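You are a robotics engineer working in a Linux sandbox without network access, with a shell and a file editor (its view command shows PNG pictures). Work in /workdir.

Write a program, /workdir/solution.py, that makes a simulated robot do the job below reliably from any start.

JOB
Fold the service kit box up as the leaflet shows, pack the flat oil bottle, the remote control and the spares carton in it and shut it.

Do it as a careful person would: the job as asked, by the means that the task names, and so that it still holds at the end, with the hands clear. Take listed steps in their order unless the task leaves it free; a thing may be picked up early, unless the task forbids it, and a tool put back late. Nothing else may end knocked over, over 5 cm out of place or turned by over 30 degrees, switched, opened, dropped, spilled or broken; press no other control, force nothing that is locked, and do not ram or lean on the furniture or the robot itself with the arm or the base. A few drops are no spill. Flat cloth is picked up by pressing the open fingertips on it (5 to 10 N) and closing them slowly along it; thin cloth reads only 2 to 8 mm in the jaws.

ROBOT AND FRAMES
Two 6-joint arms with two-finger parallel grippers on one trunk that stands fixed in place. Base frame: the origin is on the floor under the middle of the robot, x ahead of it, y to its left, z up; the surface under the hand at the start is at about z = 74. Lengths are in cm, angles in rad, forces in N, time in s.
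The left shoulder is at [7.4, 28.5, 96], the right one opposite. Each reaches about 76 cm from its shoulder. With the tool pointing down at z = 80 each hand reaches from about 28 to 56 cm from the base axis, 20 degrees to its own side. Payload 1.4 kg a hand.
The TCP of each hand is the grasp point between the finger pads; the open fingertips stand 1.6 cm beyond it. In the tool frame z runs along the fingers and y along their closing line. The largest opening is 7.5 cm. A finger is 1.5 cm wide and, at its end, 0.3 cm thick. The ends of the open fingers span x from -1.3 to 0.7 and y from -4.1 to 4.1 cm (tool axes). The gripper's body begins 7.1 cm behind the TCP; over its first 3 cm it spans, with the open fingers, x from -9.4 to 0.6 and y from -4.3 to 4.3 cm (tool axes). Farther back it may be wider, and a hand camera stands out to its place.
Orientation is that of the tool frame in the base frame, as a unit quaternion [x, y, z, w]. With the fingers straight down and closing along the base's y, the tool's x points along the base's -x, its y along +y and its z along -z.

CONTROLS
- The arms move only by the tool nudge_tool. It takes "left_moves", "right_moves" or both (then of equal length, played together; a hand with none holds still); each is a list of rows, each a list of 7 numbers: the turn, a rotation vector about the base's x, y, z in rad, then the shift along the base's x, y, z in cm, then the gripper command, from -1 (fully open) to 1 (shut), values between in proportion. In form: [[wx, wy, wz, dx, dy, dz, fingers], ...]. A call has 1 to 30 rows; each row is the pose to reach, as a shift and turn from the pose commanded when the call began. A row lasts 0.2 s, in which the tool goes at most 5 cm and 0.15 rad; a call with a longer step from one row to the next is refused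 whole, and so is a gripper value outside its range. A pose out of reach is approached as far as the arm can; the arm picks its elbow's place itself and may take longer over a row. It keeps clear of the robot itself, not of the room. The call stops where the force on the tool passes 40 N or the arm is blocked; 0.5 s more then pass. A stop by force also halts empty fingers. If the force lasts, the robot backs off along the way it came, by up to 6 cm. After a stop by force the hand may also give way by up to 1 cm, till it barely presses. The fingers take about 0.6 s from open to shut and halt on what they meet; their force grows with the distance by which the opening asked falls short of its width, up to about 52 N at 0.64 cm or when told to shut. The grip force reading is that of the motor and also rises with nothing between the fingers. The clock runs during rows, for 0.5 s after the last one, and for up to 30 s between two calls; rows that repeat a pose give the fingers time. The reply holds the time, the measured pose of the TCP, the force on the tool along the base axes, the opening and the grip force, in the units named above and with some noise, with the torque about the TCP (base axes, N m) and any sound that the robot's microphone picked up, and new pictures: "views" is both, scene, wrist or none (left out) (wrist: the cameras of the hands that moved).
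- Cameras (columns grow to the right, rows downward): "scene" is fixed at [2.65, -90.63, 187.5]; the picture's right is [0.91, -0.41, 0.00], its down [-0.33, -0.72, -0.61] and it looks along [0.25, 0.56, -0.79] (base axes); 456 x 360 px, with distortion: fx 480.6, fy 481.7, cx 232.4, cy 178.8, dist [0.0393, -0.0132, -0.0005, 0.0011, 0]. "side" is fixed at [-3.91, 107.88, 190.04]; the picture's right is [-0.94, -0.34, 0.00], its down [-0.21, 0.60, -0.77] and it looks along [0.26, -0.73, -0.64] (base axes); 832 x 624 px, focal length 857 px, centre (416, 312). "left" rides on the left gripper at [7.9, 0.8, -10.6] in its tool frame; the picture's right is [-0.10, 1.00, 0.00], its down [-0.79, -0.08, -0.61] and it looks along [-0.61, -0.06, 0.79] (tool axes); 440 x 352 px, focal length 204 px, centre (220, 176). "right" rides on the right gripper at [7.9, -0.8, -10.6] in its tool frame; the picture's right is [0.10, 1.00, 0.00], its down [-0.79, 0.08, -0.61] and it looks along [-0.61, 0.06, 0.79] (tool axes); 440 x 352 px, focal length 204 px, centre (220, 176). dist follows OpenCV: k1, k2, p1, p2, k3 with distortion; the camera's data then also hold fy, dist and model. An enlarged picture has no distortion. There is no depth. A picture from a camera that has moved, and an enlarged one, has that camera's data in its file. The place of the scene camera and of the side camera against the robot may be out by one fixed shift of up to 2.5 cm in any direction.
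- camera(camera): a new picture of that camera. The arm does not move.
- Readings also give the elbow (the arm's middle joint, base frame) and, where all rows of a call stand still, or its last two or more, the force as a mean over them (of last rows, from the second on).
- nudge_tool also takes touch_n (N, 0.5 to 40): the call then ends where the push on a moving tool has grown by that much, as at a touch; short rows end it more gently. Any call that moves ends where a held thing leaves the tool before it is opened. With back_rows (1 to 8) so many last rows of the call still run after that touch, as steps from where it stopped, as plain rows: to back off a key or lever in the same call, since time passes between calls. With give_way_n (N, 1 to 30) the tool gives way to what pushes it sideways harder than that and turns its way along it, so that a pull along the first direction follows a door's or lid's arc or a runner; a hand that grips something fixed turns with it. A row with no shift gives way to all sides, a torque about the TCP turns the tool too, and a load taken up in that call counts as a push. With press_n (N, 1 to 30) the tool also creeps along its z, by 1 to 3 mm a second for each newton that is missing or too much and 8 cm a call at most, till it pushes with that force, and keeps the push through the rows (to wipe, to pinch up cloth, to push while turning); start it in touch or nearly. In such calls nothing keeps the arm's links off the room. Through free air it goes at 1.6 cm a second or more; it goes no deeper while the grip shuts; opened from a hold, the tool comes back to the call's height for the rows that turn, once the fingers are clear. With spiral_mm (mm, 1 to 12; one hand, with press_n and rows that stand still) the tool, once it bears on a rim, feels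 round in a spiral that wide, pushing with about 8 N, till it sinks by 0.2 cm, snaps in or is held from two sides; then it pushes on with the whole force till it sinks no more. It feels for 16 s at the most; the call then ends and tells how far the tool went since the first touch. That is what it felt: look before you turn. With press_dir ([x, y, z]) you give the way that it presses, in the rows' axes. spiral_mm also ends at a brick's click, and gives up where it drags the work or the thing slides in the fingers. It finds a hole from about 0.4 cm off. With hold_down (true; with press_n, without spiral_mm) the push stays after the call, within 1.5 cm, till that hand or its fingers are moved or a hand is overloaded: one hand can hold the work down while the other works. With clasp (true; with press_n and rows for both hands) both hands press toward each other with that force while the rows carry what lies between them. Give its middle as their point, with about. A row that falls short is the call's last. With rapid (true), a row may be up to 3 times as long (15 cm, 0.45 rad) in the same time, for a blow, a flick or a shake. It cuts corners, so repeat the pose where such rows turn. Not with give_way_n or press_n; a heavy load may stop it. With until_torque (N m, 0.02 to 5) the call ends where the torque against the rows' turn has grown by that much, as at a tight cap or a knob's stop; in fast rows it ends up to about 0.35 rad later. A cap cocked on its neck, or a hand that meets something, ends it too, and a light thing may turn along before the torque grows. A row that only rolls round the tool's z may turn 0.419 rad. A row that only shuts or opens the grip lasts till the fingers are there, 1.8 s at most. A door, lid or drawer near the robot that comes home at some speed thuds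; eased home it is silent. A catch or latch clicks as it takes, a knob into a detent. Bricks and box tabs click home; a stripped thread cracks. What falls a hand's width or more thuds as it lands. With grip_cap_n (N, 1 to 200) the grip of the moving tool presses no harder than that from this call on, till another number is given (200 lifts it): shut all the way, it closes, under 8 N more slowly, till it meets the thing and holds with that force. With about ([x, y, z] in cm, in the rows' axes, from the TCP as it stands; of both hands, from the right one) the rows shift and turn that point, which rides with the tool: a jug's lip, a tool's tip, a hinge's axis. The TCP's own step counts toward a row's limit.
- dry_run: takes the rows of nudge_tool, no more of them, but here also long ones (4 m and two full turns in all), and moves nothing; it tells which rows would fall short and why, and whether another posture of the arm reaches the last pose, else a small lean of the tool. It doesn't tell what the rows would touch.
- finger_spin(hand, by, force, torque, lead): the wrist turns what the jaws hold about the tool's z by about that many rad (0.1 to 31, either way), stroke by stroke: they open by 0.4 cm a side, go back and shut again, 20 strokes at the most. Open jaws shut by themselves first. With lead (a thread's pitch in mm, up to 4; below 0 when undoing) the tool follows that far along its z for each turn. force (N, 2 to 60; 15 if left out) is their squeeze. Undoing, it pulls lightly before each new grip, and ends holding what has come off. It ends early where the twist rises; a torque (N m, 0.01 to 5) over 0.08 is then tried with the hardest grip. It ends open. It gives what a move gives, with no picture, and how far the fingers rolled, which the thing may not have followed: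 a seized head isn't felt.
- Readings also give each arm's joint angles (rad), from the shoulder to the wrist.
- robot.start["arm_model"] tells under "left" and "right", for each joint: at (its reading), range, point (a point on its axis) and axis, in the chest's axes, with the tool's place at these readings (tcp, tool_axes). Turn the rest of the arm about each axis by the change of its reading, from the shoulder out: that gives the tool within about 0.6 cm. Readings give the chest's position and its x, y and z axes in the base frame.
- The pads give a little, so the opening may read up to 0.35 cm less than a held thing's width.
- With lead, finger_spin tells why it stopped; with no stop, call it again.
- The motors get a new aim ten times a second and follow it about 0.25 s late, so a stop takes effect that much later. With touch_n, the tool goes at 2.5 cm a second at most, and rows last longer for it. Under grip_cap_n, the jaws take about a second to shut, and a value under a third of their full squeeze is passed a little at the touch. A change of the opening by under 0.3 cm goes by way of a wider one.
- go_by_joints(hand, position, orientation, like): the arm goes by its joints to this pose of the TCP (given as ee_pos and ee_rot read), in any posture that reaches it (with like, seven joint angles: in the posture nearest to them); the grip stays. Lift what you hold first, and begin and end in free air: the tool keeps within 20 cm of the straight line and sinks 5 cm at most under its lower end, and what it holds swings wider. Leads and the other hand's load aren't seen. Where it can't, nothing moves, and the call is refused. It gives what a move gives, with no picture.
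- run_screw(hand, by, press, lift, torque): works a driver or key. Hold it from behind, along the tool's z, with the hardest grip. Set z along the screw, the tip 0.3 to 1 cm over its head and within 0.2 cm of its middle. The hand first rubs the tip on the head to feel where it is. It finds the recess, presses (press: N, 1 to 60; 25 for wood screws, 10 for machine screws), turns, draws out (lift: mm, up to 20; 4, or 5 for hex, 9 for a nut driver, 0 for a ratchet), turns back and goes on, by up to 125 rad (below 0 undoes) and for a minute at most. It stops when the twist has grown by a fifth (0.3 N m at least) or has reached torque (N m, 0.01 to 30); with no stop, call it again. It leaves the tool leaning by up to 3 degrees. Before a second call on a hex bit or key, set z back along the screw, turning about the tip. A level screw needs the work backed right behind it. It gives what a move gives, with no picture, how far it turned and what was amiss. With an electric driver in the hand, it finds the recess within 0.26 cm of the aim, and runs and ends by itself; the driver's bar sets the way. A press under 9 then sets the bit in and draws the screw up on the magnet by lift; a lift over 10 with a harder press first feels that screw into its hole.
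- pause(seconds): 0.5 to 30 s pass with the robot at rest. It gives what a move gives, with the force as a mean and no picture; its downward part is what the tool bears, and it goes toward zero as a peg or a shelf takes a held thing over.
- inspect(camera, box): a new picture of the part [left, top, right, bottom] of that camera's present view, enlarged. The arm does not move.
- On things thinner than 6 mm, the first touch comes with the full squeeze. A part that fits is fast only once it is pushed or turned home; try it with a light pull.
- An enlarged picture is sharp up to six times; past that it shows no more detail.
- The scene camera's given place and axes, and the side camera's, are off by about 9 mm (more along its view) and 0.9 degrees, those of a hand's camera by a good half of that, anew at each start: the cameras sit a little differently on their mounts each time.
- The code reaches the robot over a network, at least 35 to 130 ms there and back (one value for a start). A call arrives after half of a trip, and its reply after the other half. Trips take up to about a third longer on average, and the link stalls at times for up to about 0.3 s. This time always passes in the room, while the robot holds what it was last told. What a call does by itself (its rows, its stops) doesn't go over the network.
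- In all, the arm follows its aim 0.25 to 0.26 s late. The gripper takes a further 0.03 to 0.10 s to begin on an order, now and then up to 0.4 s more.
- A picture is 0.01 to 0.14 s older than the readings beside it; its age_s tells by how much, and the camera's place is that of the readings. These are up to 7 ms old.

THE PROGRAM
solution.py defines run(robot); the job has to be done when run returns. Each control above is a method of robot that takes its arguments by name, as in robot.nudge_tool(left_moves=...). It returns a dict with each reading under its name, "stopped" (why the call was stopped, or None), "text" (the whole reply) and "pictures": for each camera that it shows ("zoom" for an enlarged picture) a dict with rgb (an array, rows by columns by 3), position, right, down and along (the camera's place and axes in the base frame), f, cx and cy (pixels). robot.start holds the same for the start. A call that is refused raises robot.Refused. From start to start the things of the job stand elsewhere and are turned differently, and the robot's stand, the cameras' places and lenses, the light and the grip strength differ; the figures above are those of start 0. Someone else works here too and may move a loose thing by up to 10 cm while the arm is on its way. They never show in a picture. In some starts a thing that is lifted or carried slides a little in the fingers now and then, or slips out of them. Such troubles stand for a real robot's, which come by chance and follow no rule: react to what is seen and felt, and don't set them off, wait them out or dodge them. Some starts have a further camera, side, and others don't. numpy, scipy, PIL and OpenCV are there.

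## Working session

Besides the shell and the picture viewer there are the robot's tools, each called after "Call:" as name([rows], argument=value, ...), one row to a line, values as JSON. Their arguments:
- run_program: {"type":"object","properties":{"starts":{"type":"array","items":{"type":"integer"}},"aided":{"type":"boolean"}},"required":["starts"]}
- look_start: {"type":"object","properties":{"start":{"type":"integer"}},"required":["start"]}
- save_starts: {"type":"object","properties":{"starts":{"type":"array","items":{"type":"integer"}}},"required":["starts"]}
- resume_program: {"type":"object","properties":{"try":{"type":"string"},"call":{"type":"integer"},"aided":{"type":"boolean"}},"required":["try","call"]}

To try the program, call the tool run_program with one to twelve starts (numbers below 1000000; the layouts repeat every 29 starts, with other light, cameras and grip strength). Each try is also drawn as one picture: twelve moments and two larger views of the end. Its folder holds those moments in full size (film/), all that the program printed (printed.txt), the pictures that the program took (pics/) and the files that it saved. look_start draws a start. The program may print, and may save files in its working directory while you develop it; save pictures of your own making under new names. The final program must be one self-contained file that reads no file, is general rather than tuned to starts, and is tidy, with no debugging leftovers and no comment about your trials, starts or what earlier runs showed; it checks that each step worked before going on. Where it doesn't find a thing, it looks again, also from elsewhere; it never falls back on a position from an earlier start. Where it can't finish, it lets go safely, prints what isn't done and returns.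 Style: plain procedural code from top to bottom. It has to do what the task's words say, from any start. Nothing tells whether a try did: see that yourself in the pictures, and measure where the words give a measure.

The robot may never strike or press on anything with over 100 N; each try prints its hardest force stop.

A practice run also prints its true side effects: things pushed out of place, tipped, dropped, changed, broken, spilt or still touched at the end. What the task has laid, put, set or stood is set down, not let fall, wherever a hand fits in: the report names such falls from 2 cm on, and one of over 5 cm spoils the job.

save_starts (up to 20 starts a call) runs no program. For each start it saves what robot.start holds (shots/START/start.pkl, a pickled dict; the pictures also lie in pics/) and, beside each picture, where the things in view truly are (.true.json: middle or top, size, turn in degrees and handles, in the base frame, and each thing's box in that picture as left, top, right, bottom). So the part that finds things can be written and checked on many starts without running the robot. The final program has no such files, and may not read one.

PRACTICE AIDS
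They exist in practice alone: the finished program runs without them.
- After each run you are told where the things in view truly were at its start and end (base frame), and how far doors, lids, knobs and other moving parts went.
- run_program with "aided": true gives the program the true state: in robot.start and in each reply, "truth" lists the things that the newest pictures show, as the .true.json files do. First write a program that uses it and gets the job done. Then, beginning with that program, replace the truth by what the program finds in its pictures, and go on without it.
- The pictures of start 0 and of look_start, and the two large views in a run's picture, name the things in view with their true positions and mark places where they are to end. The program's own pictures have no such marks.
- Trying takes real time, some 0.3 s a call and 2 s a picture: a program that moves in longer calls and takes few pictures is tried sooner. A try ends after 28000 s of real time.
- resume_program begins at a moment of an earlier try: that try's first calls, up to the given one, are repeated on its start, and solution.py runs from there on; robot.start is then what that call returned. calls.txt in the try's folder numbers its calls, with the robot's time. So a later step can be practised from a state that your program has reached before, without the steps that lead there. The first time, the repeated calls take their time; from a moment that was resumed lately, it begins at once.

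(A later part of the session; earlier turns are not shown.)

```bash
cd /workdir; cat dev/p5_pack.py dev/p6_job.py
```

```text
# ---------------------------------------------------------------- the things to be packed

# name: width, length, height, how far from its middle a fingertip may press on it, and its place in the box
ITEMS = {'oil bottle': (3.8, 10.7, 2.0, 1.5, (-5.9, 0)),
         'remote control': (3.6, 9.6, 1.7, 4.2, (5.9, 0)),
         'spares carton': (4.4, 6.6, 2.0, 2.3, (0, 3))}


def footprint(name, pose, across=0.0, along=0.0):
    """Points on the bench under a thing at a pose (x, y, turn), with a border round it."""
    half = vec(ITEMS[name][0] / 2 + across, ITEMS[name][1] / 2 + along, 0)
    grid = np.array([(x, y, 0) for x in np.linspace(-1, 1, 5) for y in np.linspace(-1, 1, 7)]) * half
    return grid @ turn(Z, pose[2]).T + vec(*pose[:2], S['est']['table'][0])


def hover(hand, name, goal, heights):
    """Come down over a thing step by step and look at it each time; goal() gives the hand's goal from its pose."""
    for height in heights:
        for _ in range(3):
            before, wanted = S['items'][name], above(hand, goal(), height)
            if margin(hand, goal()) < -0.02:
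                raise Trouble('the %s is out of reach' % name)
            far = np.linalg.norm(wanted['p'] - S['goal'][hand]['p']) > 8
            views = wrist_views(travel(hand, wanted, 'wrist') if far else move(views='wrist', **{hand: wanted}))
            found = find_item(name, views, before)
            if found is None:
                S['items'][name] = None
                raise Trouble('the %s is not where it was' % name)
            found[2] = before[2] + (found[2] - before[2] + np.pi / 2) % np.pi - np.pi / 2
            S['items'][name] = found
            if np.linalg.norm(found[:2] - before[:2]) < 0.25 * height:
                break


def draw_in(name):
    """The shut fingertips press on a thing that lies far off and draw it nearer."""
    def spot(hand):
        x, y, turned = S['items'][name]
        ends = [vec(x, y, S['est']['table'][0] + ITEMS[name][2]) + way * ITEMS[name][3] * turn(Z, turned)[:, 1] for way in (1, -1)]
        return min(ends, key=lambda p: np.linalg.norm(p - SHOULDER[hand]))

    def way(hand, lean, roll):
        p = spot(hand)
        out = outward(hand, p)
        length = np.clip((p - SHOULDER[hand]) @ out - 43, 4, 22)
        R = natural(hand, p, lean, roll)
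        return [aim(p + 0.25 * Z, R, f=-7 * Z), aim(p + 0.25 * Z - length * out, R, f=-7 * Z - 2 * out)]

    hand = 'left' if S['items'][name][1] > 0 else 'right'
    option = choose(way, (np.arange(0, 1.11, 0.1), (-1.57, -1.2, 0, 1.2, 1.57)), lambda hand, lean, roll: 0.3 * lean ** 2, (hand,))[1]
    say('draw', name, hand, option)
    withdraw()
    hover(hand, name, lambda: way(hand, *option)[0], (7, 2.5))
    first, last = way(hand, *option)
    move(**{hand: above(hand, first, 0.8)})
    settle(hand)
    move(step=0.5, still=2, **{hand: first}); trace(hand)
    move(step=1, **{hand: [{'f': last['f']}, last]}); trace(hand)
    let_go(hand)
    S['items'][name] = S['items'][name] + (last['p'] - first['p']) * vec(1, 1, 0)
    withdraw()
    seek(name)


def grip_pose(pose, z, way, lean, w, swing=0.0):
    """Fingers across a thing that lies at a pose (x, y, turn) on a surface at height z."""
    R = tool_axes(-Z, way * turn(Z, pose[2])[:, 0]) @ turn(X, swing) @ turn(Y, lean)
    return aim(vec(*pose[:2], z + 0.45 + 0.5 * abs(lean)) + 0.6 * np.tan(lean) * unit(R[:, 0] * vec(1, 1, 0)), R, w)


def carry(name, target, z):
    """Take a thing across its width and set it down at a target (x, y, turn) on a surface at height z."""
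    width = ITEMS[name][0]

    def ends(hand, first, second, lean, swing):
        return [grip_pose(S['items'][name], S['est']['table'][0], first, lean, width + 2.6, swing),
                grip_pose(target, z, second, lean, width + 1)]

    if S['items'][name] is None:
        seek(name)
    try:
        hand, option = choose(ends, ((1, -1), (1, -1), np.arange(-0.45, 0.46, 0.15), (-0.15, 0, 0.15)),
                              lambda hand, first, second, lean, swing: 0.3 * lean ** 2 + 3 * swing ** 2)
    except Trouble:
        return draw_in(name)
    say('carry', name, hand, option)
    withdraw()
    hover(hand, name, lambda: ends(hand, *option)[0], (8, 2.8))
    take, put = ends(hand, *option)
    settle(hand)
    move(step=0.8, **{hand: take}); trace(hand)
    if miss(hand)[2] > 0.8:
        raise Trouble('a finger came down on the %s' % name)
    move(still=5, grip_cap_n=25, **{hand: {'w': 0}}); trace(hand)
    holds = lambda: abs(S['reply'][hand + '_grip_width'] - width + 0.15) < 0.6
    if not holds():
        raise Trouble('the fingers missed the %s' % name)
    S['carrying'], S['items'][name] = hand, None
    move(**{hand: above(hand, {**take, 'w': 0}, 3.5)})
    if holds():
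        travel(hand, above(hand, {**put, 'w': 0}, 3.5)); trace(hand)
    if not holds():
        raise Trouble('the %s slipped out of the fingers' % name)
    settle(hand)
    move(step=0.8, **{hand: [{**put, 'w': 0}, {'f': -3 * Z}]}); trace(hand)
    S['carrying'], S['items'][name] = None, target.copy()
    move(still=3, grip_cap_n=200, **{hand: {'w': put['w'], 'f': np.zeros(3)}})
    views = wrist_views(move(views='wrist', **{hand: above(hand, put, 9)})); trace(hand)
    S['items'][name] = find_item(name, views, target)


def seek(name):
    """Find a thing again: in the last pictures, or else from more and more places."""
    for stations in ((), LOOKOUTS, MORE_LOOKOUTS):
        if stations:
            withdraw()
        S['items'][name] = find_item(name, look_around(stations) if stations else S.pop('views', []))
        if S['items'][name] is not None:
            return
    raise Trouble('the %s is nowhere to be seen' % name)


def in_the_way(points, place):
    """Which of the points the blank passes over on its way to the work place, or the fingers do there."""
    hit = np.zeros(len(points), bool)
    for share in np.linspace(0, 1, 9):
        origin, axes = box_frame(passage(place, share))
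        x, y, _ = ((points - origin) @ axes).T
        for half, low, high in ((15, -13.5, 13.5), (13.5, 13.5, 27), (9.8, -18.6, 32)) + ((6, -22.5, 35.5), (17.5, -15.5, 26)) * int(share):
            hit |= (np.abs(x) < half) & (y > low) & (y < high)
    return hit


def choose_place():
    """Where to work on the box: square to the robot, within both arms' reach, and with few things in the way."""
    turned = np.pi * np.round(S['est']['box'][2] / np.pi)
    x = min(np.clip(S['edge'] + 13, 38, 40), S['far'][np.abs(MAP_Y) < 28].min() - 17)
    places = [vec(x, y * np.cos(turned), turned) for y in (-9, -11, -7, -13, -5)]
    return min(places, key=lambda place: sum(in_the_way(footprint(n, pose), place).any() for n, pose in S['items'].items()))


def park(name):
    """Put a thing down on a free part of the bench, out of the box's way."""
    if S['items'][name] is None:
        seek(name)
    now = S['items'][name]
    shoulder = SHOULDER['left' if now[1] > 0 else 'right']
    others = np.vstack([footprint(n, pose) for n, pose in S['items'].items() if n != name and pose is not None] + [np.zeros(3)])
    places = [vec(x, shoulder[1] + y, turned) for x in range(24, 54, 2) for y in range(-22, 23, 2) for turned in (0, np.pi / 2)]
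    places.sort(key=lambda p: abs(np.linalg.norm(p[:2] - shoulder[:2]) - 36) + 0.5 * np.linalg.norm(p[:2] - now[:2]))
    for place in places:
        points = footprint(name, place, 2.5, 1)
        cells = np.int32((points[:, :2] - (MAP_X[0], MAP_Y[0])) / 0.5)
        if (S['free'][cells[:, 0], cells[:, 1]].all() and np.linalg.norm(place[:2] - shoulder[:2]) < 50
                and cdist(points, others).min() > 2 and not in_the_way(points, S['place']).any()):
            say('park', name, place)
            return carry(name, place, S['est']['table'][0])
    raise Trouble('there is no free place for the %s' % name)


def pack(name):
    bring()
    carry(name, vec(*on_box(*ITEMS[name][4])[:2], S['est']['box'][2]), on_box(0, 0, CARD)[2])


def packed(name):
    if S['items'][name] is None:
        return False
    origin, axes = box_frame()
    return (np.abs((footprint(name, S['items'][name]) - origin) @ axes)[:, :2] < (10.8, 8.8)).all()


# ---------------------------------------------------------------- shutting

def lid_angles(total, flap=None):
    """The lid turned by a total angle from lying flat: first the back wall rises, then the lid bends."""
    return {'back': min(total, 90), 'lid': max(total - 90, 0), 'flap': angle('flap') if flap is None else flap}


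def bear_on(frame, place, R, edge):
    """Where the shut fingers' tips are when they touch a lid panel from outside, over a place on it,
    and how far they then stand off the card."""
    axes, origin = frame
    points = SHUT @ R.T @ axes
    lead = points[(place[1] + points[:, 1] > edge[0]) & (place[1] + points[:, 1] < edge[1]), 2].max()
    return origin + axes @ vec(*place, -CARD / 2 - lead), lead


def lower_lid(upto=145):
    """The shut fingers take the lid up and over while the other hand holds the front wall down."""
    begin = min(angle('back') + angle('lid'), upto - 1)
    frames = {a: panel_frames(with_angles(lid_angles(a)))['lid'] for a in (30, 45, 60, 75, 90, 105, 118, 130, 138, upto)}
    frames[begin] = panel_frames(S['est'])['lid']

    def pose(hand, lean, roll, swing, a, force=2.0):
        R = natural(hand, on_box(0, 5), lean, roll, swing)
        tip, lead = bear_on(frames[a], (0, np.interp(a, (20, 60, 110, 145), (26.9, 26.0, 26.0, 24))), R, (13, 28.3))
        return {**aim(tip, R, f=force * frames[a][0] @ vec(0, -np.interp(a, (30, 60), (1.5, 0)), 1)), 'lead': lead}

    hand, option, hold = choose_pair(
        lambda hand, *o: [pose(hand, *o, a) for a in (begin, 90, 118, upto)], POSTURES,
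        lambda hand, lean, roll, swing: 0.15 * (lean ** 2 + swing ** 2) + 0.1 * pose(hand, lean, roll, swing, 90)['lead'],
        [(0.003 * abs(x), on_box(x, -7.95, 5.1)) for x in (-6, -3, 0, 3, 6)], 12, lid_angles(118), lid_angles(132), lid_angles(upto))
    say('lower', hand, option, 'hold', held(hold))
    withdraw()
    take_hold(OTHER[hand], hold); trace(OTHER[hand])
    start = pose(hand, *option, begin, 0)
    start['p'] = start['p'] + box_dir(0, 4)
    travel(hand, above(hand, start, 6))
    move(**{hand: start})
    for part in ((begin, 30, 45, 60, 75), (90, 105, 118), (130, 138, upto)):
        way = [pose(hand, *option, a) for a in part if a >= begin]
        if way:
            move(step=1.2, views=V, **{hand: way}); trace(hand)
    call('pause', seconds=8)
    back_off(OTHER[hand], 6)
    expect(lid_angles(upto))
    return hand


def stand_behind(hand):
    """The shut fingers stand on the bench against the back wall, as a post. Returns their goal."""
    def post(hand, lean, roll, swing, force=0.0):
        R = natural(hand, on_box(0, 9), lean, roll, swing)
        points = SHUT @ R.T @ box_frame()[1]
        lead = [-points[(points[:, 2] > low) & (points[:, 2] < 4.9), 1].min() for low in (-9, 3.9)]
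        return {**aim(on_box(0, 8.5 + lead[0], -points[:, 2].min()), R, f=force * box_dir(0, -0.2, -1)), 'lead': lead}

    card = card_balls()[0]
    card = card[card[:, 2] > on_box(0, 0, 6.5)[2]], 0.3
    posts = ranked(hand, lambda hand, *o: [post(hand, *o, 20)], POSTURES,
                   lambda hand, *o: 0.2 * (o[0] ** 2 + o[2] ** 2) + 0.1 * post(hand, *o)['lead'][0] - 0.5 * np.diff(post(hand, *o)['lead'])[0])
    option = next((f[1] for f in posts if gap(arm_balls(hand, f[2][0]), card) > 0), None)
    if option is None:
        raise Trouble('there is no room behind the box')
    stand = post(hand, *option)
    say('post', option, stand['lead'], stand['R'][:, 2])
    near = lambda y, z: above(hand, {**stand, 'p': stand['p'] + box_dir(0, y)}, z)
    move(**{hand: [near(2, 14), near(2.5, 8), near(1.5, 0.6), near(0, 0.5)]})
    settle(hand)
    move(still=2, **{hand: [stand, post(hand, *option, 20)]}, views=V); trace(hand)
    S['est']['box'] = S['est']['box'] + box_dir(0, 0.2)
    return [near(0, 0), near(2, 1), near(2, 9)]


def tuck_flap(rear):
    """The front hand takes the lid over, with one fingertip on the flap and the other on the lid itself.
    It presses the flap in and leads it down behind the front wall, while the rear hand stands behind the box."""
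    front, rests, now, width = OTHER[rear], angle('flap'), 90 + angle('lid'), 3.6

    def pose(hand, place, lean, finger, tilt, a, b, push=(0, 0), off=0.0):
        R, frames = askew(box_dir(1, 0), box_dir(0, -1), tilt * DEG, lean, finger), panel_frames(with_angles(lid_angles(a, b)))
        across, (axes, origin) = -finger * width * R[:, 1], frames['flap']
        low = min((across @ -frames['lid'][0][:, 2] - CARD / 2) / np.sin(b * DEG), 2.4)
        tip = origin + axes @ vec(place, 28.27 + low, -CARD / 2 - off)
        return aim(tip + 0.5 * abs(lean) * Z, R, width, finger, box_dir(0, *push))

    def press(hand, place, lean, finger, tilt, a, force):
        R = askew(box_dir(1, 0), box_dir(0, -1), tilt * DEG, lean, finger)
        axes, origin = panel_frames(with_angles(lid_angles(a)))['lid']
        return aim(origin + axes @ vec(place, 25.2, -CARD / 2) + 0.5 * abs(lean) * Z, R, width, -finger, -force * Z)

    busy = arm_balls(rear, S['goal'][rear])
    options = ranked(front, lambda hand, *o: [pose(hand, *o, now, rests), pose(hand, *o[:3], 25, 165, 112, (5, -3)), press(hand, *o[:3], -8, 180, 10)],
                     ((-3, 0, 3), np.arange(-0.45, 0.46, 0.15), (1, -1), (25, 35, 45)),
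                     lambda hand, place, lean, finger, tilt: 0.01 * abs(place) + 0.4 * lean ** 2 + 0.003 * tilt)
    option = next((f[1] for f in options if gap(arm_balls(front, f[2][0]), busy) > 1.5), None)
    if option is None:
        raise Trouble('the flap cannot be reached')
    say('tuck', option)
    start = pose(front, *option, now, rests, off=2)
    move(**{front: [{**start, 'p': start['p'] + box_dir(0, -7, 1)}, {'p': start['p'] + box_dir(0, -2, 1)}]}, views=V); trace(front)
    move(step=1, **{front: [pose(front, *option, now, rests, off=1), pose(front, *option, now + 3, rests + 8, (2, -3))]}, views=V); trace(front)
    back_off(rear, 5)
    away, option = stand_behind(rear), option[:3]
    push(front, [pose(front, *option, 25, *step) for step in
                 ((150, 72, (3, -3)), (153, 90, (4, -3)), (156, 104, (5, -3)), (160, 112, (5, -3)), (164, 113, (5, -3)),
                  (168, 112, (5, -3)), (171, 106, (4, -3)))], most=14)
    peek()
    push(front, [press(front, *option, *step) for step in ((20, 173, 2), (10, 176, 2), (-2, 178, 2), (-8, 180, 2), (-8, 180, 2))], most=14)
    call('pause', seconds=10)
    peek()
    move(**{rear: away}, views=V); trace(rear)
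    move(step=0.7, **{front: [{'f': np.zeros(3)}, above(front, S['goal'][front], 0.7)]}, views=V); trace(front)
    move(step=0.7, **{front: above(front, S['goal'][front], 6)}, views=V); trace(front)
    expect({'back': 90, 'lid': 90, 'flap': 90})


def shut_lid():
    bring()
    tuck_flap(lower_lid())


# ---------------------------------------------------------------- the job

LOOKOUTS = ((26, 22, 0.1, 0), (36, 24, 0.25, 0))
MORE_LOOKOUTS = ((24, 40, 0.2, 0.6), (38, 34, 0.5, 0.3), (36, 13, 0.3, 0), (44, 18, 0.55, 0))


def find_everything():
    withdraw()
    views = look_around(LOOKOUTS)
    withdraw()
    if not find_blank(views + [look('scene')]):
        views += look_around(MORE_LOOKOUTS)
        withdraw()
        if not find_blank(views):
            raise Trouble('the flat box is nowhere to be seen')
    survey()
    map_bench(views)
    for name in ITEMS:
        S['views'] = views
        seek(name)
    observe()


def make_room():
    S['place'] = choose_place()
    say('place', S['place'], 'edge', S['edge'], 'far', S['far'].min())
    for name in ITEMS:
        until(lambda: S['items'][name] is not None and not in_the_way(footprint(name, S['items'][name]), S['place']).any(),
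              None, park, name)


def fold_box():
    for name in ('side+', 'side-'):
        until(lambda: angle(name) > 81, name, fold_panel, name, tries=6)
    for name in ('ear+', 'ear-', 'rear+', 'rear-'):
        until(lambda: angle(name) > 76, name, turn_ear, name)
    for name in ('side+', 'side-'):
        until(lambda: angle(name) > 84.5, name, stand_up, name)
    until(lambda: raised('front') > 30, 'front', fold_panel, 'front', tries=6)
    for name in ('side+', 'side-'):
        until(lambda: angle(name) > 84.5, name, stand_up, name)
    until(lambda: angle('front') > 80 and angle('top') + angle('inner') > 160, 'front', roll_front)
    for name in ('rear+', 'rear-'):
        until(lambda: angle(name) > 78, name, turn_ear, name)
    for name, least in (('wing+', 84), ('wing-', 84), ('flap', 35)):
        until(lambda: angle(name) > least, name, fold_panel, name, tries=6)
    until(lambda: angle('back') + angle('lid') > 13, 'lid', raise_back)


def pack_box():
    for name in ITEMS:
        until(lambda: packed(name), None, pack, name, tries=6)


def shut_box():
    until(lambda: angle('back') > 80 and angle('back') + angle('lid') > 172, 'lid', shut_lid, tries=TRIES)


def job(robot):
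    start_estimates(robot.start)
    start_arms(robot)
    steps = [('finding the box and the things', find_everything), ('making room', make_room),
             ('folding the box', fold_box), ('packing it', pack_box), ('shutting it', shut_box)]
    try:
        while steps:
            steps[0][1]()
            steps.pop(0)
        withdraw()
        print('The box is folded, packed and shut.')
    except (Trouble, robot.Refused) as why:
        print('Stopped because %s. Not done: %s.' % (why, ', '.join(step[0] for step in steps)))
        say('STOPPED', why)
        release()
```

Call:
run_program(starts=[9,13,19,22,24,4,11,21,0,5,26,7], aided=true)

```text
start 9: the program ran to its end; ended at 228 s after 101 calls; force stops 1, the hardest at 40 N; side effects: none; picture: runs/060_start9/film.png
truly, at the start (base frame, cm): service kit box middle [41.1, -7.5, 74.1], turned -7.0 degrees; flat oil bottle middle [39.0, -33.7, 75.0], turned -113.0 degrees; service kit box inside top [41.1, -7.4, 74.3], turned -7.0 degrees; remote control middle [55.6, -32.0, 74.8], turned 30.0 degrees; spares carton middle [44.3, 31.9, 75.0], turned 162.0 degrees; service kit box left back ear middle [29.8, 4.4, 74.1], turned to 0.0 degrees (shut 90.0, open 0.0); service kit box inner wall middle [39.2, -23.4, 74.1], turned to -0.0 degrees (shut 90.0, open 0.0); service kit box wall top middle [39.5, -20.7, 74.1], turned to -0.0 degrees (shut 90.0, open 0.0); service kit box left side middle [28.6, -6.1, 74.1], turned to 0.0 degrees (shut 90.0, open 0.0); service kit box front wall middle [39.8, -18.0, 74.1], turned to -0.0 degrees (shut 90.0, open 0.0); service kit box left lid wing middle [32.0, 14.6, 74.1], turned to 0.0 degrees (shut 90.0, open 0.0); service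 kit box left front ear middle [27.4, -16.8, 74.1], turned to -0.0 degrees (shut 90.0, open 0.0); service kit box back wall middle [42.3, 3.0, 74.1], turned to -0.0 degrees (shut 90.0, open 0.0); service kit box right front ear middle [52.3, -19.6, 74.1], turned to -0.0 degrees (shut 90.0, open 0.0); service kit box lid middle [43.4, 13.0, 74.1], turned to 0.0 degrees (shut 90.0, open 0.0); service kit box right side middle [53.5, -9.0, 74.1], turned to 0.0 degrees (shut 90.0, open 0.0)
truly, at the end (base frame, cm): service kit box middle [37.8, -7.3, 74.2], turned -3.0 degrees; flat oil bottle middle [39.0, -33.7, 75.0], turned -113.0 degrees; service kit box inside top [37.8, -7.1, 74.3], turned -3.0 degrees; remote control middle [55.6, -32.0, 74.8], turned 30.0 degrees; spares carton middle [44.3, 31.9, 75.0], turned 162.0 degrees; red lead middle [26.0, 46.7, 74.3]; service kit box inner wall middle [37.1, -23.2, 74.6], turned to 0.4 degrees (shut 90.0, open 0.0); service kit box lid flap middle [39.2, 22.8, 74.7], turned to 17.2 degrees (shut 90.0, open 0.0); service kit box wall top middle [37.2, -20.6, 74.2], turned to 9.1 degrees (shut 90.0, open 0.0); service kit box left front ear middle [24.8, -17.4, 74.2], turned to 0.0 degrees (shut 90.0, open 0.0); service kit box front wall middle [37.4, -17.9, 74.2], turned to 0.1 degrees (shut 90.0, open 0.0); brown lead middle [35.0, 56.2, 74.3]; service kit box left lid wing middle [27.4, 14.1, 74.9], turned to 25.0 degrees (shut 90.0, open 0.0); service kit box lid middle [38.8, 13.3, 74.1], turned to 0.1 degrees (shut 90.0, open 0.0); service kit box right front ear middle [49.9, -18.6, 74.2], turned to 0.0 degrees (shut 90.0, open 0.0); service kit box left side middle [25.3, -6.7, 74.2], turned to 1.3 degrees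 (shut 90.0, open 0.0)
truly, parts that move: service kit box left back ear turns from 90 (shut) to 0 (open) degrees: 0 at the start, 0 to 0.2 on the way, 0.2 at the end; service kit box inner wall turns from 90 (shut) to 0 (open) degrees: -0 at the start, -0 to 14.3 on the way, 0.4 at the end; service kit box wall top turns from 90 (shut) to 0 (open) degrees: -0 at the start, -0 to 27.2 on the way, 9.1 at the end; service kit box left side turns from 90 (shut) to 0 (open) degrees: 0 at the start, 0 to 1.4 on the way, 1.3 at the end; service kit box front wall turns from 90 (shut) to 0 (open) degrees: -0 at the start, -0.2 to 0.1 on the way, 0.1 at the end; service kit box left lid wing turns from 90 (shut) to 0 (open) degrees: 0 at the start, 0 to 51.8 on the way, 25 at the end; service kit box left front ear turns from 90 (shut) to 0 (open) degrees: -0 at the start, -0 to -0 on the way, 0 at the end; service kit box back wall turns from 90 (shut) to 0 (open) degrees: -0 at the start, -0.1 to 0.1 on the way, -0.1 at the end

start 13: the program ran to its end; ended at 236 s after 103 calls; force stops 0; side effects: none; picture: runs/060_start13/film.png
truly, at the start (base frame, cm): service kit box middle [41.3, -12.5, 74.1], turned 5.0 degrees; flat oil bottle middle [47.3, -35.9, 75.0], turned -123.0 degrees; service kit box inside top [41.3, -12.3, 74.3], turned 5.0 degrees; remote control middle [70.9, -25.4, 74.8], turned 51.0 degrees; spares carton middle [64.3, 30.0, 75.0], turned -40.0 degrees; service kit box left lid wing middle [28.0, 7.4, 74.1], turned to 0.0 degrees (shut 90.0, open 0.0); service kit box lid middle [39.5, 8.1, 74.1], turned to 0.0 degrees (shut 90.0, open 0.0); service kit box lid flap middle [38.6, 17.7, 74.1], turned to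 0.0 degrees (shut 90.0, open 0.0); service kit box left back ear middle [27.9, -3.1, 74.1], turned to 0.0 degrees (shut 90.0, open 0.0); service kit box back wall middle [40.4, -1.9, 74.1], turned to -0.0 degrees (shut 90.0, open 0.0); service kit box left side middle [28.8, -13.6, 74.1], turned to 0.0 degrees (shut 90.0, open 0.0); service kit box right lid wing middle [51.0, 9.4, 74.1], turned to 0.0 degrees (shut 90.0, open 0.0); service kit box left front ear middle [29.8, -24.3, 74.1], turned to -0.0 degrees (shut 90.0, open 0.0); service kit box right back ear middle [52.9, -0.9, 74.1], turned to 0.0 degrees (shut 90.0, open 0.0); service kit box front wall middle [42.3, -23.0, 74.1], turned to -0.0 degrees (shut 90.0, open 0.0); service kit box wall top middle [42.5, -25.7, 74.1], turned to -0.0 degrees (shut 90.0, open 0.0)
truly, at the end (base frame, cm): service kit box middle [43.0, -7.4, 74.2], turned 1.0 degrees; flat oil bottle middle [47.3, -35.9, 75.0], turned -123.0 degrees; service kit box inside top [42.9, -7.2, 74.3], turned 1.0 degrees; remote control middle [70.9, -25.4, 74.8], turned 51.0 degrees; spares carton middle [64.3, 30.0, 75.0], turned -40.0 degrees; red lead middle [36.0, 46.7, 74.3]; service kit box lid flap middle [42.5, 22.6, 75.0], turned to 24.6 degrees (shut 90.0, open 0.0); service kit box left front ear middle [30.7, -18.3, 75.0], turned to 0.1 degrees (shut 90.0, open 0.0); service kit box inner wall middle [43.2, -23.3, 74.7], turned to 2.8 degrees (shut 90.0, open 0.0); service kit box wall top middle [43.2, -20.7, 74.2], turned to 8.5 degrees (shut 90.0, open 0.0); service kit box front wall middle [43.1, -18.0, 74.1], turned to 0.0 degrees (shut 90.0, open 0.0); red plug middle [33.6, 57.3, 74.6], turned 0.0 degrees; service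 kit box left lid wing middle [31.1, 13.4, 74.2], turned to 0.6 degrees (shut 90.0, open 0.0); red plug middle [38.4, 57.3, 74.6], turned 0.0 degrees; service kit box lid middle [42.6, 13.2, 74.1], turned to 0.1 degrees (shut 90.0, open 0.0); service kit box left side middle [30.5, -7.6, 75.0], turned to 21.3 degrees (shut 90.0, open 0.0)
truly, parts that move: service kit box left lid wing turns from 90 (shut) to 0 (open) degrees: 0 at the start, 0 to 0.6 on the way, 0.6 at the end; service kit box lid turns from 90 (shut) to 0 (open) degrees: 0 at the start, -0.1 to 0.1 on the way, 0.1 at the end; service kit box lid flap turns from 90 (shut) to 0 (open) degrees: 0 at the start, 0 to 51 on the way, 24.6 at the end; service kit box left back ear turns from 90 (shut) to 0 (open) degrees: 0 at the start, 0 to 0.2 on the way, 0.2 at the end; service kit box back wall turns from 90 (shut) to 0 (open) degrees: -0 at the start, -0.1 to 0.1 on the way, -0.1 at the end; service kit box left side turns from 90 (shut) to 0 (open) degrees: 0 at the start, 0 to 45.7 on the way, 21.3 at the end; service kit box right lid wing turns from 90 (shut) to 0 (open) degrees: 0 at the start, 0 to 0.5 on the way, 0.4 at the end; service kit box left front ear turns from 90 (shut) to 0 (open) degrees: -0 at the start, -0 to 0.1 on the way, 0.1 at the end

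start 19: the program ran to its end; ended at 261 s after 121 calls; force stops 0; side effects: none; picture: runs/060_start19/film.png
truly, at the start (base frame, cm): service kit box middle [38.1, 8.0, 74.1], turned 169.0 degrees; flat oil bottle middle [37.4, -36.7, 75.0], turned -6.0 degrees; service kit box inside top [38.0, 7.8, 74.3], turned 169.0 degrees; remote control middle [53.7, -28.5, 74.8], turned -50.0 degrees; spares carton middle [51.4, 33.3, 75.0], turned -1.0 degrees; service kit box right side middle [25.7, 10.4, 74.1], turned to 0.0 degrees (shut 90.0, open 0.0); service kit box lid middle [34.2, -12.3, 74.1], turned to 0.0 degrees (shut 90.0, open 0.0); service kit box lid flap middle [32.4, -21.7, 74.1], turned to 0.0 degrees (shut 90.0, open 0.0); service kit box right lid wing middle [22.8, -10.4, 74.1], turned to 0.0 degrees (shut 90.0, open 0.0); service kit box right front ear middle [27.8, 20.9, 74.1], turned to -0.0 degrees (shut 90.0, open 0.0); service kit box front wall middle [40.1, 18.4, 74.1], turned to -0.0 degrees (shut 90.0, open 0.0); service kit box right back ear middle [23.8, 0.0, 74.1], turned to 0.0 degrees (shut 90.0, open 0.0); service kit box back wall middle [36.1, -2.4, 74.1], turned to -0.0 degrees (shut 90.0, open 0.0); service kit box wall top middle [40.6, 21.1, 74.1], turned to -0.0 degrees (shut 90.0, open 0.0); service kit box inner wall middle [41.1, 23.7, 74.1], turned to 0.0 degrees (shut 90.0, open 0.0); service kit box left lid wing middle [45.5, -14.7, 74.1], turned to 0.0 degrees (shut 90.0, open 0.0)
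truly, at the end (base frame, cm): service kit box middle [38.0, 8.9, 74.2], turned 176.0 degrees; flat oil bottle middle [37.4, -36.7, 75.0], turned -6.0 degrees; service kit box inside top [38.0, 8.7, 74.3], turned 176.0 degrees; remote control middle [53.7, -28.5, 74.8], turned -50.0 degrees; spares carton middle [51.4, 33.3, 75.0], turned -1.0 degrees; red lead middle [31.0, 46.7, 74.3]; service kit box inner wall middle [39.1, 24.8, 74.7], turned to 1.0 degrees (shut 90.0, open 0.0); service kit box lid flap middle [35.9, -21.1, 74.8], turned to 19.3 degrees (shut 90.0, open 0.0); service kit box wall top middle [38.9, 22.2, 74.2], turned to 8.3 degrees (shut 90.0, open 0.0); service kit box right front ear middle [26.3, 20.5, 74.7], turned to 0.1 degrees (shut 90.0, open 0.0); service kit box front wall middle [38.7, 19.5, 74.2], turned to 0.3 degrees (shut 90.0, open 0.0); red plug middle [33.4, 57.3, 74.6], turned 0.0 degrees; red plug middle [28.6, 57.3, 74.6], turned 0.0 degrees; brown lead middle [40.0, 56.2, 74.3]; service kit box right lid wing middle [25.2, -11.2, 75.0], turned to 26.2 degrees (shut 90.0, open 0.0); service kit box lid middle [36.6, -11.7, 74.1], turned to 0.1 degrees (shut 90.0, open 0.0)
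truly, parts that move: service kit box right side turns from 90 (shut) to 0 (open) degrees: 0 at the start, 0 to 12.5 on the way, 12.5 at the end; service kit box lid turns from 90 (shut) to 0 (open) degrees: 0 at the start, -0.1 to 0.1 on the way, 0.1 at the end; service kit box lid flap turns from 90 (shut) to 0 (open) degrees: 0 at the start, 0 to 19.3 on the way, 19.3 at the end; service kit box right lid wing turns from 90 (shut) to 0 (open) degrees: 0 at the start, 0 to 53.4 on the way, 26.2 at the end; service kit box right front ear turns from 90 (shut) to 0 (open) degrees: -0 at the start, -0 to 0.2 on the way, 0.1 at the end; service kit box front wall turns from 90 (shut) to 0 (open) degrees: -0 at the start, -0.1 to 0.3 on the way, 0.3 at the end; service kit box right back ear turns from 90 (shut) to 0 (open) degrees: 0 at the start, 0 to 0.1 on the way, 0.1 at the end; service kit box back wall turns from 90 (shut) to 0 (open) degrees: -0 at the start, -0.1 to 0.1 on the way, -0.1 at the end

start 22: the program ran to its end; ended at 222 s after 103 calls; force stops 2, the hardest at 40 N; side effects: none; picture: runs/060_start22/film.png
truly, at the start (base frame, cm): service kit box middle [41.1, 8.3, 74.1], turned -173.0 degrees; flat oil bottle middle [66.3, -25.1, 75.0], turned -105.0 degrees; service kit box inside top [41.1, 8.1, 74.3], turned -173.0 degrees; remote control middle [48.2, -31.6, 74.8], turned 36.0 degrees; spares carton middle [39.1, 35.6, 75.0], turned 65.0 degrees; service kit box right lid wing middle [32.1, -13.9, 74.1], turned to 0.0 degrees (shut 90.0, open 0.0); service kit box right back ear middle [29.9, -3.6, 74.1], turned to 0.0 degrees (shut 90.0, open 0.0); service kit box right front ear middle [27.4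, 17.5, 74.1], turned to -0.0 degrees (shut 90.0, open 0.0); service kit box right side middle [28.6, 6.8, 74.1], turned to 0.0 degrees (shut 90.0, open 0.0); service kit box lid middle [43.5, -12.2, 74.1], turned to 0.0 degrees (shut 90.0, open 0.0); service kit box front wall middle [39.9, 18.8, 74.1], turned to -0.0 degrees (shut 90.0, open 0.0); service kit box wall top middle [39.5, 21.5, 74.1], turned to -0.0 degrees (shut 90.0, open 0.0); service kit box back wall middle [42.3, -2.2, 74.1], turned to -0.0 degrees (shut 90.0, open 0.0); service kit box inner wall middle [39.2, 24.2, 74.1], turned to 0.0 degrees (shut 90.0, open 0.0); service kit box lid flap middle [44.7, -21.7, 74.1], turned to 0.0 degrees (shut 90.0, open 0.0); service kit box left lid wing middle [55.0, -11.2, 74.1], turned to 0.0 degrees (shut 90.0, open 0.0)
truly, at the end (base frame, cm): service kit box middle [37.8, 9.6, 74.2], turned -177.0 degrees; flat oil bottle middle [66.3, -25.1, 75.0], turned -105.0 degrees; service kit box inside top [37.8, 9.5, 74.3], turned -177.0 degrees; remote control middle [48.2, -31.6, 74.8], turned 36.0 degrees; spares carton middle [39.1, 35.6, 75.0], turned 65.0 degrees; service kit box inner wall middle [37.1, 25.6, 74.7], turned to -1.3 degrees (shut 90.0, open 0.0); service kit box wall top middle [37.2, 22.9, 74.2], turned to 10.7 degrees (shut 90.0, open 0.0); red lead middle [31.0, 51.7, 74.3]; service kit box lid flap middle [39.1, -20.4, 75.0], turned to 24.9 degrees (shut 90.0, open 0.0); service kit box right front ear middle [24.9, 19.8, 75.0], turned to 0.0 degrees (shut 90.0, open 0.0); service kit box front wall middle [37.3, 20.2, 74.1], turned to 0.0 degrees (shut 90.0, open 0.0); service kit box left front ear middle [49.8, 20.9, 74.6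], turned to 0.0 degrees (shut 90.0, open 0.0); service kit box right lid wing middle [27.2, -11.8, 74.4], turned to 8.2 degrees (shut 90.0, open 0.0); service kit box lid middle [38.7, -11.0, 74.1], turned to 0.0 degrees (shut 90.0, open 0.0); red plug middle [33.4, 62.3, 74.6], turned 0.0 degrees; red plug middle [28.6, 62.3, 74.6], turned 0.0 degrees
truly, parts that move: service kit box right lid wing turns from 90 (shut) to 0 (open) degrees: 0 at the start, 0 to 8.2 on the way, 8.2 at the end; service kit box right back ear turns from 90 (shut) to 0 (open) degrees: 0 at the start, 0 to 0.1 on the way, 0.1 at the end; service kit box right front ear turns from 90 (shut) to 0 (open) degrees: -0 at the start, -0 to -0 on the way, 0 at the end; service kit box right side turns from 90 (shut) to 0 (open) degrees: 0 at the start, 0 to 44.5 on the way, 20.7 at the end; service kit box lid turns from 90 (shut) to 0 (open) degrees: 0 at the start, -0.1 to 0.1 on the way, 0 at the end; service kit box front wall turns from 90 (shut) to 0 (open) degrees: -0 at the start, -0.2 to -0 on the way, 0 at the end; service kit box wall top turns from 90 (shut) to 0 (open) degrees: -0 at the start, -0 to 29.2 on the way, 10.7 at the end; service kit box back wall turns from 90 (shut) to 0 (open) degrees: -0 at the start, -0.1 to 0.1 on the way, -0 at the end

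start 24: the program ran to its end; ended at 235 s after 102 calls; force stops 0; side effects: none; picture: runs/060_start24/film.png
truly, at the start (base frame, cm): service kit box middle [46.2, -6.3, 74.1], turned -14.0 degrees; flat oil bottle middle [50.8, -44.7, 75.0], turned -162.0 degrees; service kit box inside top [46.3, -6.1, 74.3], turned -14.0 degrees; remote control middle [49.3, -32.3, 74.8], turned -111.0 degrees; spares carton middle [52.9, 37.3, 75.0], turned 112.0 degrees; service kit box left back ear middle [36.5, 6.9, 74.1], turned to 0.0 degrees (shut 90.0, open 0.0); service kit box left side middle [34.0, -3.3, 74.1], turned to 0.0 degrees (shut 90.0, open 0.0); service kit box left lid wing middle [39.9, 16.8, 74.1], turned to 0.0 degrees (shut 90.0, open 0.0); service kit box back wall middle [48.7, 4.0, 74.1], turned to -0.0 degrees (shut 90.0, open 0.0); service kit box lid middle [51.1, 13.8, 74.1], turned to 0.0 degrees (shut 90.0, open 0.0); service kit box left front ear middle [31.5, -13.7, 74.1], turned to -0.0 degrees (shut 90.0, open 0.0); service kit box lid flap middle [53.3, 23.1, 74.1], turned to 0.0 degrees (shut 90.0, open 0.0); service kit box front wall middle [43.7, -16.5, 74.1], turned to -0.0 degrees (shut 90.0, open 0.0); service kit box wall top middle [43.1, -19.2, 74.1], turned to -0.0 degrees (shut 90.0, open 0.0); service kit box right back ear middle [60.9, 1.0, 74.1], turned to 0.0 degrees (shut 90.0, open 0.0); service kit box right lid wing middle [62.4, 11.4, 74.1], turned to 0.0 degrees (shut 90.0, open 0.0)
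truly, at the end (base frame, cm): service kit box middle [40.4, -9.8, 74.2], turned -4.0 degrees; flat oil bottle middle [50.8, -44.7, 75.0], turned -162.0 degrees; service kit box inside top [40.4, -9.6, 74.3], turned -4.0 degrees; remote control middle [49.3, -32.3, 74.8], turned -111.0 degrees; spares carton middle [52.9, 37.3, 75.0], turned 112.0 degrees; red lead middle [36.0, 46.7, 74.3]; service kit box inner wall middle [39.4, -25.7, 74.7], turned to 1.5 degrees (shut 90.0, open 0.0); service kit box left front ear middle [27.4, -19.7, 75.1], turned to 0.0 degrees (shut 90.0, open 0.0); service kit box wall top middle [39.6, -23.1, 74.2], turned to 9.6 degrees (shut 90.0, open 0.0); service kit box lid flap middle [42.3, 20.2, 75.0], turned to 24.3 degrees (shut 90.0, open 0.0); service kit box front wall middle [39.8, -20.3, 74.2], turned to 0.0 degrees (shut 90.0, open 0.0); red plug middle [33.6, 57.3, 74.6], turned 0.0 degrees; service kit box left lid wing middle [30.4, 11.8, 74.9], turned to 25.1 degrees (shut 90.0, open 0.0); red plug middle [38.4, 57.3, 74.6], turned 0.0 degrees; brown lead middle [45.0, 56.2, 74.3]; service kit box left side middle [28.0, -9.0, 75.1], turned to 22.0 degrees (shut 90.0, open 0.0)
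truly, parts that move: service kit box left back ear turns from 90 (shut) to 0 (open) degrees: 0 at the start, 0 to 0.3 on the way, 0.2 at the end; service kit box left side turns from 90 (shut) to 0 (open) degrees: 0 at the start, -0.2 to 47.1 on the way, 22 at the end; service kit box left lid wing turns from 90 (shut) to 0 (open) degrees: 0 at the start, 0 to 51.6 on the way, 25.1 at the end; service kit box back wall turns from 90 (shut) to 0 (open) degrees: -0 at the start, -0.2 to 0.1 on the way, -0 at the end; service kit box lid turns from 90 (shut) to 0 (open) degrees: 0 at the start, -0.1 to 0.2 on the way, 0 at the end; service kit box left front ear turns from 90 (shut) to 0 (open) degrees: -0 at the start, -0 to -0 on the way, 0 at the end; service kit box lid flap turns from 90 (shut) to 0 (open) degrees: 0 at the start, 0 to 50.9 on the way, 24.3 at the end; service kit box front wall turns from 90 (shut) to 0 (open) degrees: -0 at the start, -0.2 to 0.1 on the way, 0 at the end

start 4: the program ran to its end; ended at 241 s after 107 calls; force stops 0; side effects: none; picture: runs/060_start4/film.png
truly, at the start (base frame, cm): service kit box middle [46.8, 1.0, 74.1], turned -4.0 degrees; flat oil bottle middle [44.3, -25.2, 75.0], turned 159.0 degrees; service kit box inside top [46.8, 1.2, 74.3], turned -4.0 degrees; remote control middle [76.1, -19.7, 74.8], turned -80.0 degrees; spares carton middle [48.8, 39.9, 75.0], turned -19.0 degrees; service kit box left back ear middle [35.0, 12.3, 74.1], turned to 0.0 degrees (shut 90.0, open 0.0); service kit box left side middle [34.3, 1.8, 74.1], turned to 0.0 degrees (shut 90.0, open 0.0); service kit box left lid wing middle [36.6, 22.7, 74.1], turned to 0.0 degrees (shut 90.0,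 open 0.0); service kit box left front ear middle [33.6, -8.9, 74.1], turned to -0.0 degrees (shut 90.0, open 0.0); service kit box back wall middle [47.5, 11.6, 74.1], turned to -0.0 degrees (shut 90.0, open 0.0); service kit box lid middle [48.1, 21.6, 74.1], turned to 0.0 degrees (shut 90.0, open 0.0); service kit box front wall middle [46.2, -9.5, 74.1], turned to -0.0 degrees (shut 90.0, open 0.0); iron flywheel middle [55.5, -74.5, 75.2], turned -65.0 degrees; service kit box wall top middle [46.0, -12.2, 74.1], turned to -0.0 degrees (shut 90.0, open 0.0); service kit box inner wall middle [45.9, -14.9, 74.1], turned to -0.0 degrees (shut 90.0, open 0.0); service kit box lid flap middle [48.7, 31.2, 74.1], turned to 0.0 degrees (shut 90.0, open 0.0)
truly, at the end (base frame, cm): service kit box middle [43.7, -8.7, 74.2], turned -1.0 degrees; flat oil bottle middle [43.9, -32.4, 75.0], turned 171.0 degrees; service kit box inside top [43.7, -8.5, 74.3], turned -1.0 degrees; remote control middle [76.1, -19.7, 74.8], turned -80.0 degrees; spares carton middle [48.8, 39.9, 75.0], turned -19.0 degrees; service kit box left front ear middle [31.1, -19.2, 75.1], turned to 0.0 degrees (shut 90.0, open 0.0); service kit box inner wall middle [43.4, -24.6, 74.7], turned to 1.6 degrees (shut 90.0, open 0.0); service kit box wall top middle [43.4, -22.0, 74.2], turned to 8.2 degrees (shut 90.0, open 0.0); service kit box lid flap middle [44.2, 21.4, 75.0], turned to 25.0 degrees (shut 90.0, open 0.0); service kit box front wall middle [43.5, -19.2, 74.2], turned to 0.2 degrees (shut 90.0, open 0.0); service kit box left lid wing middle [32.7, 12.5, 75.0], turned to 26.5 degrees (shut 90.0, open 0.0); red lead middle [41.0, 56.7, 74.3]; service kit box left side middle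 [31.3, -8.4, 75.1], turned to 22.0 degrees (shut 90.0, open 0.0); service kit box lid middle [44.0, 12.0, 74.1], turned to 0.0 degrees (shut 90.0, open 0.0); service kit box right front ear middle [56.0, -19.6, 74.2], turned to 0.0 degrees (shut 90.0, open 0.0); service kit box left back ear middle [31.5, 2.1, 75.1], turned to 0.0 degrees (shut 90.0, open 0.0)
truly, parts that move: service kit box left back ear turns from 90 (shut) to 0 (open) degrees: 0 at the start, 0 to 0.1 on the way, 0 at the end; service kit box left side turns from 90 (shut) to 0 (open) degrees: 0 at the start, 0 to 47.4 on the way, 22 at the end; service kit box left lid wing turns from 90 (shut) to 0 (open) degrees: 0 at the start, -1.6 to 53.7 on the way, 26.5 at the end; service kit box left front ear turns from 90 (shut) to 0 (open) degrees: -0 at the start, -0 to -0 on the way, 0 at the end; service kit box back wall turns from 90 (shut) to 0 (open) degrees: -0 at the start, -0.2 to 0.1 on the way, -0.1 at the end; service kit box lid turns from 90 (shut) to 0 (open) degrees: 0 at the start, -0.1 to 0.1 on the way, 0 at the end; service kit box front wall turns from 90 (shut) to 0 (open) degrees: -0 at the start, -0.2 to 0.2 on the way, 0.2 at the end; service kit box wall top turns from 90 (shut) to 0 (open) degrees: -0 at the start, -0 to 24.6 on the way, 8.2 at the end

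start 11: the program ran to its end; ended at 258 s after 123 calls; force stops 2, the hardest at 44 N; side effects: none; picture: runs/060_start11/film.png
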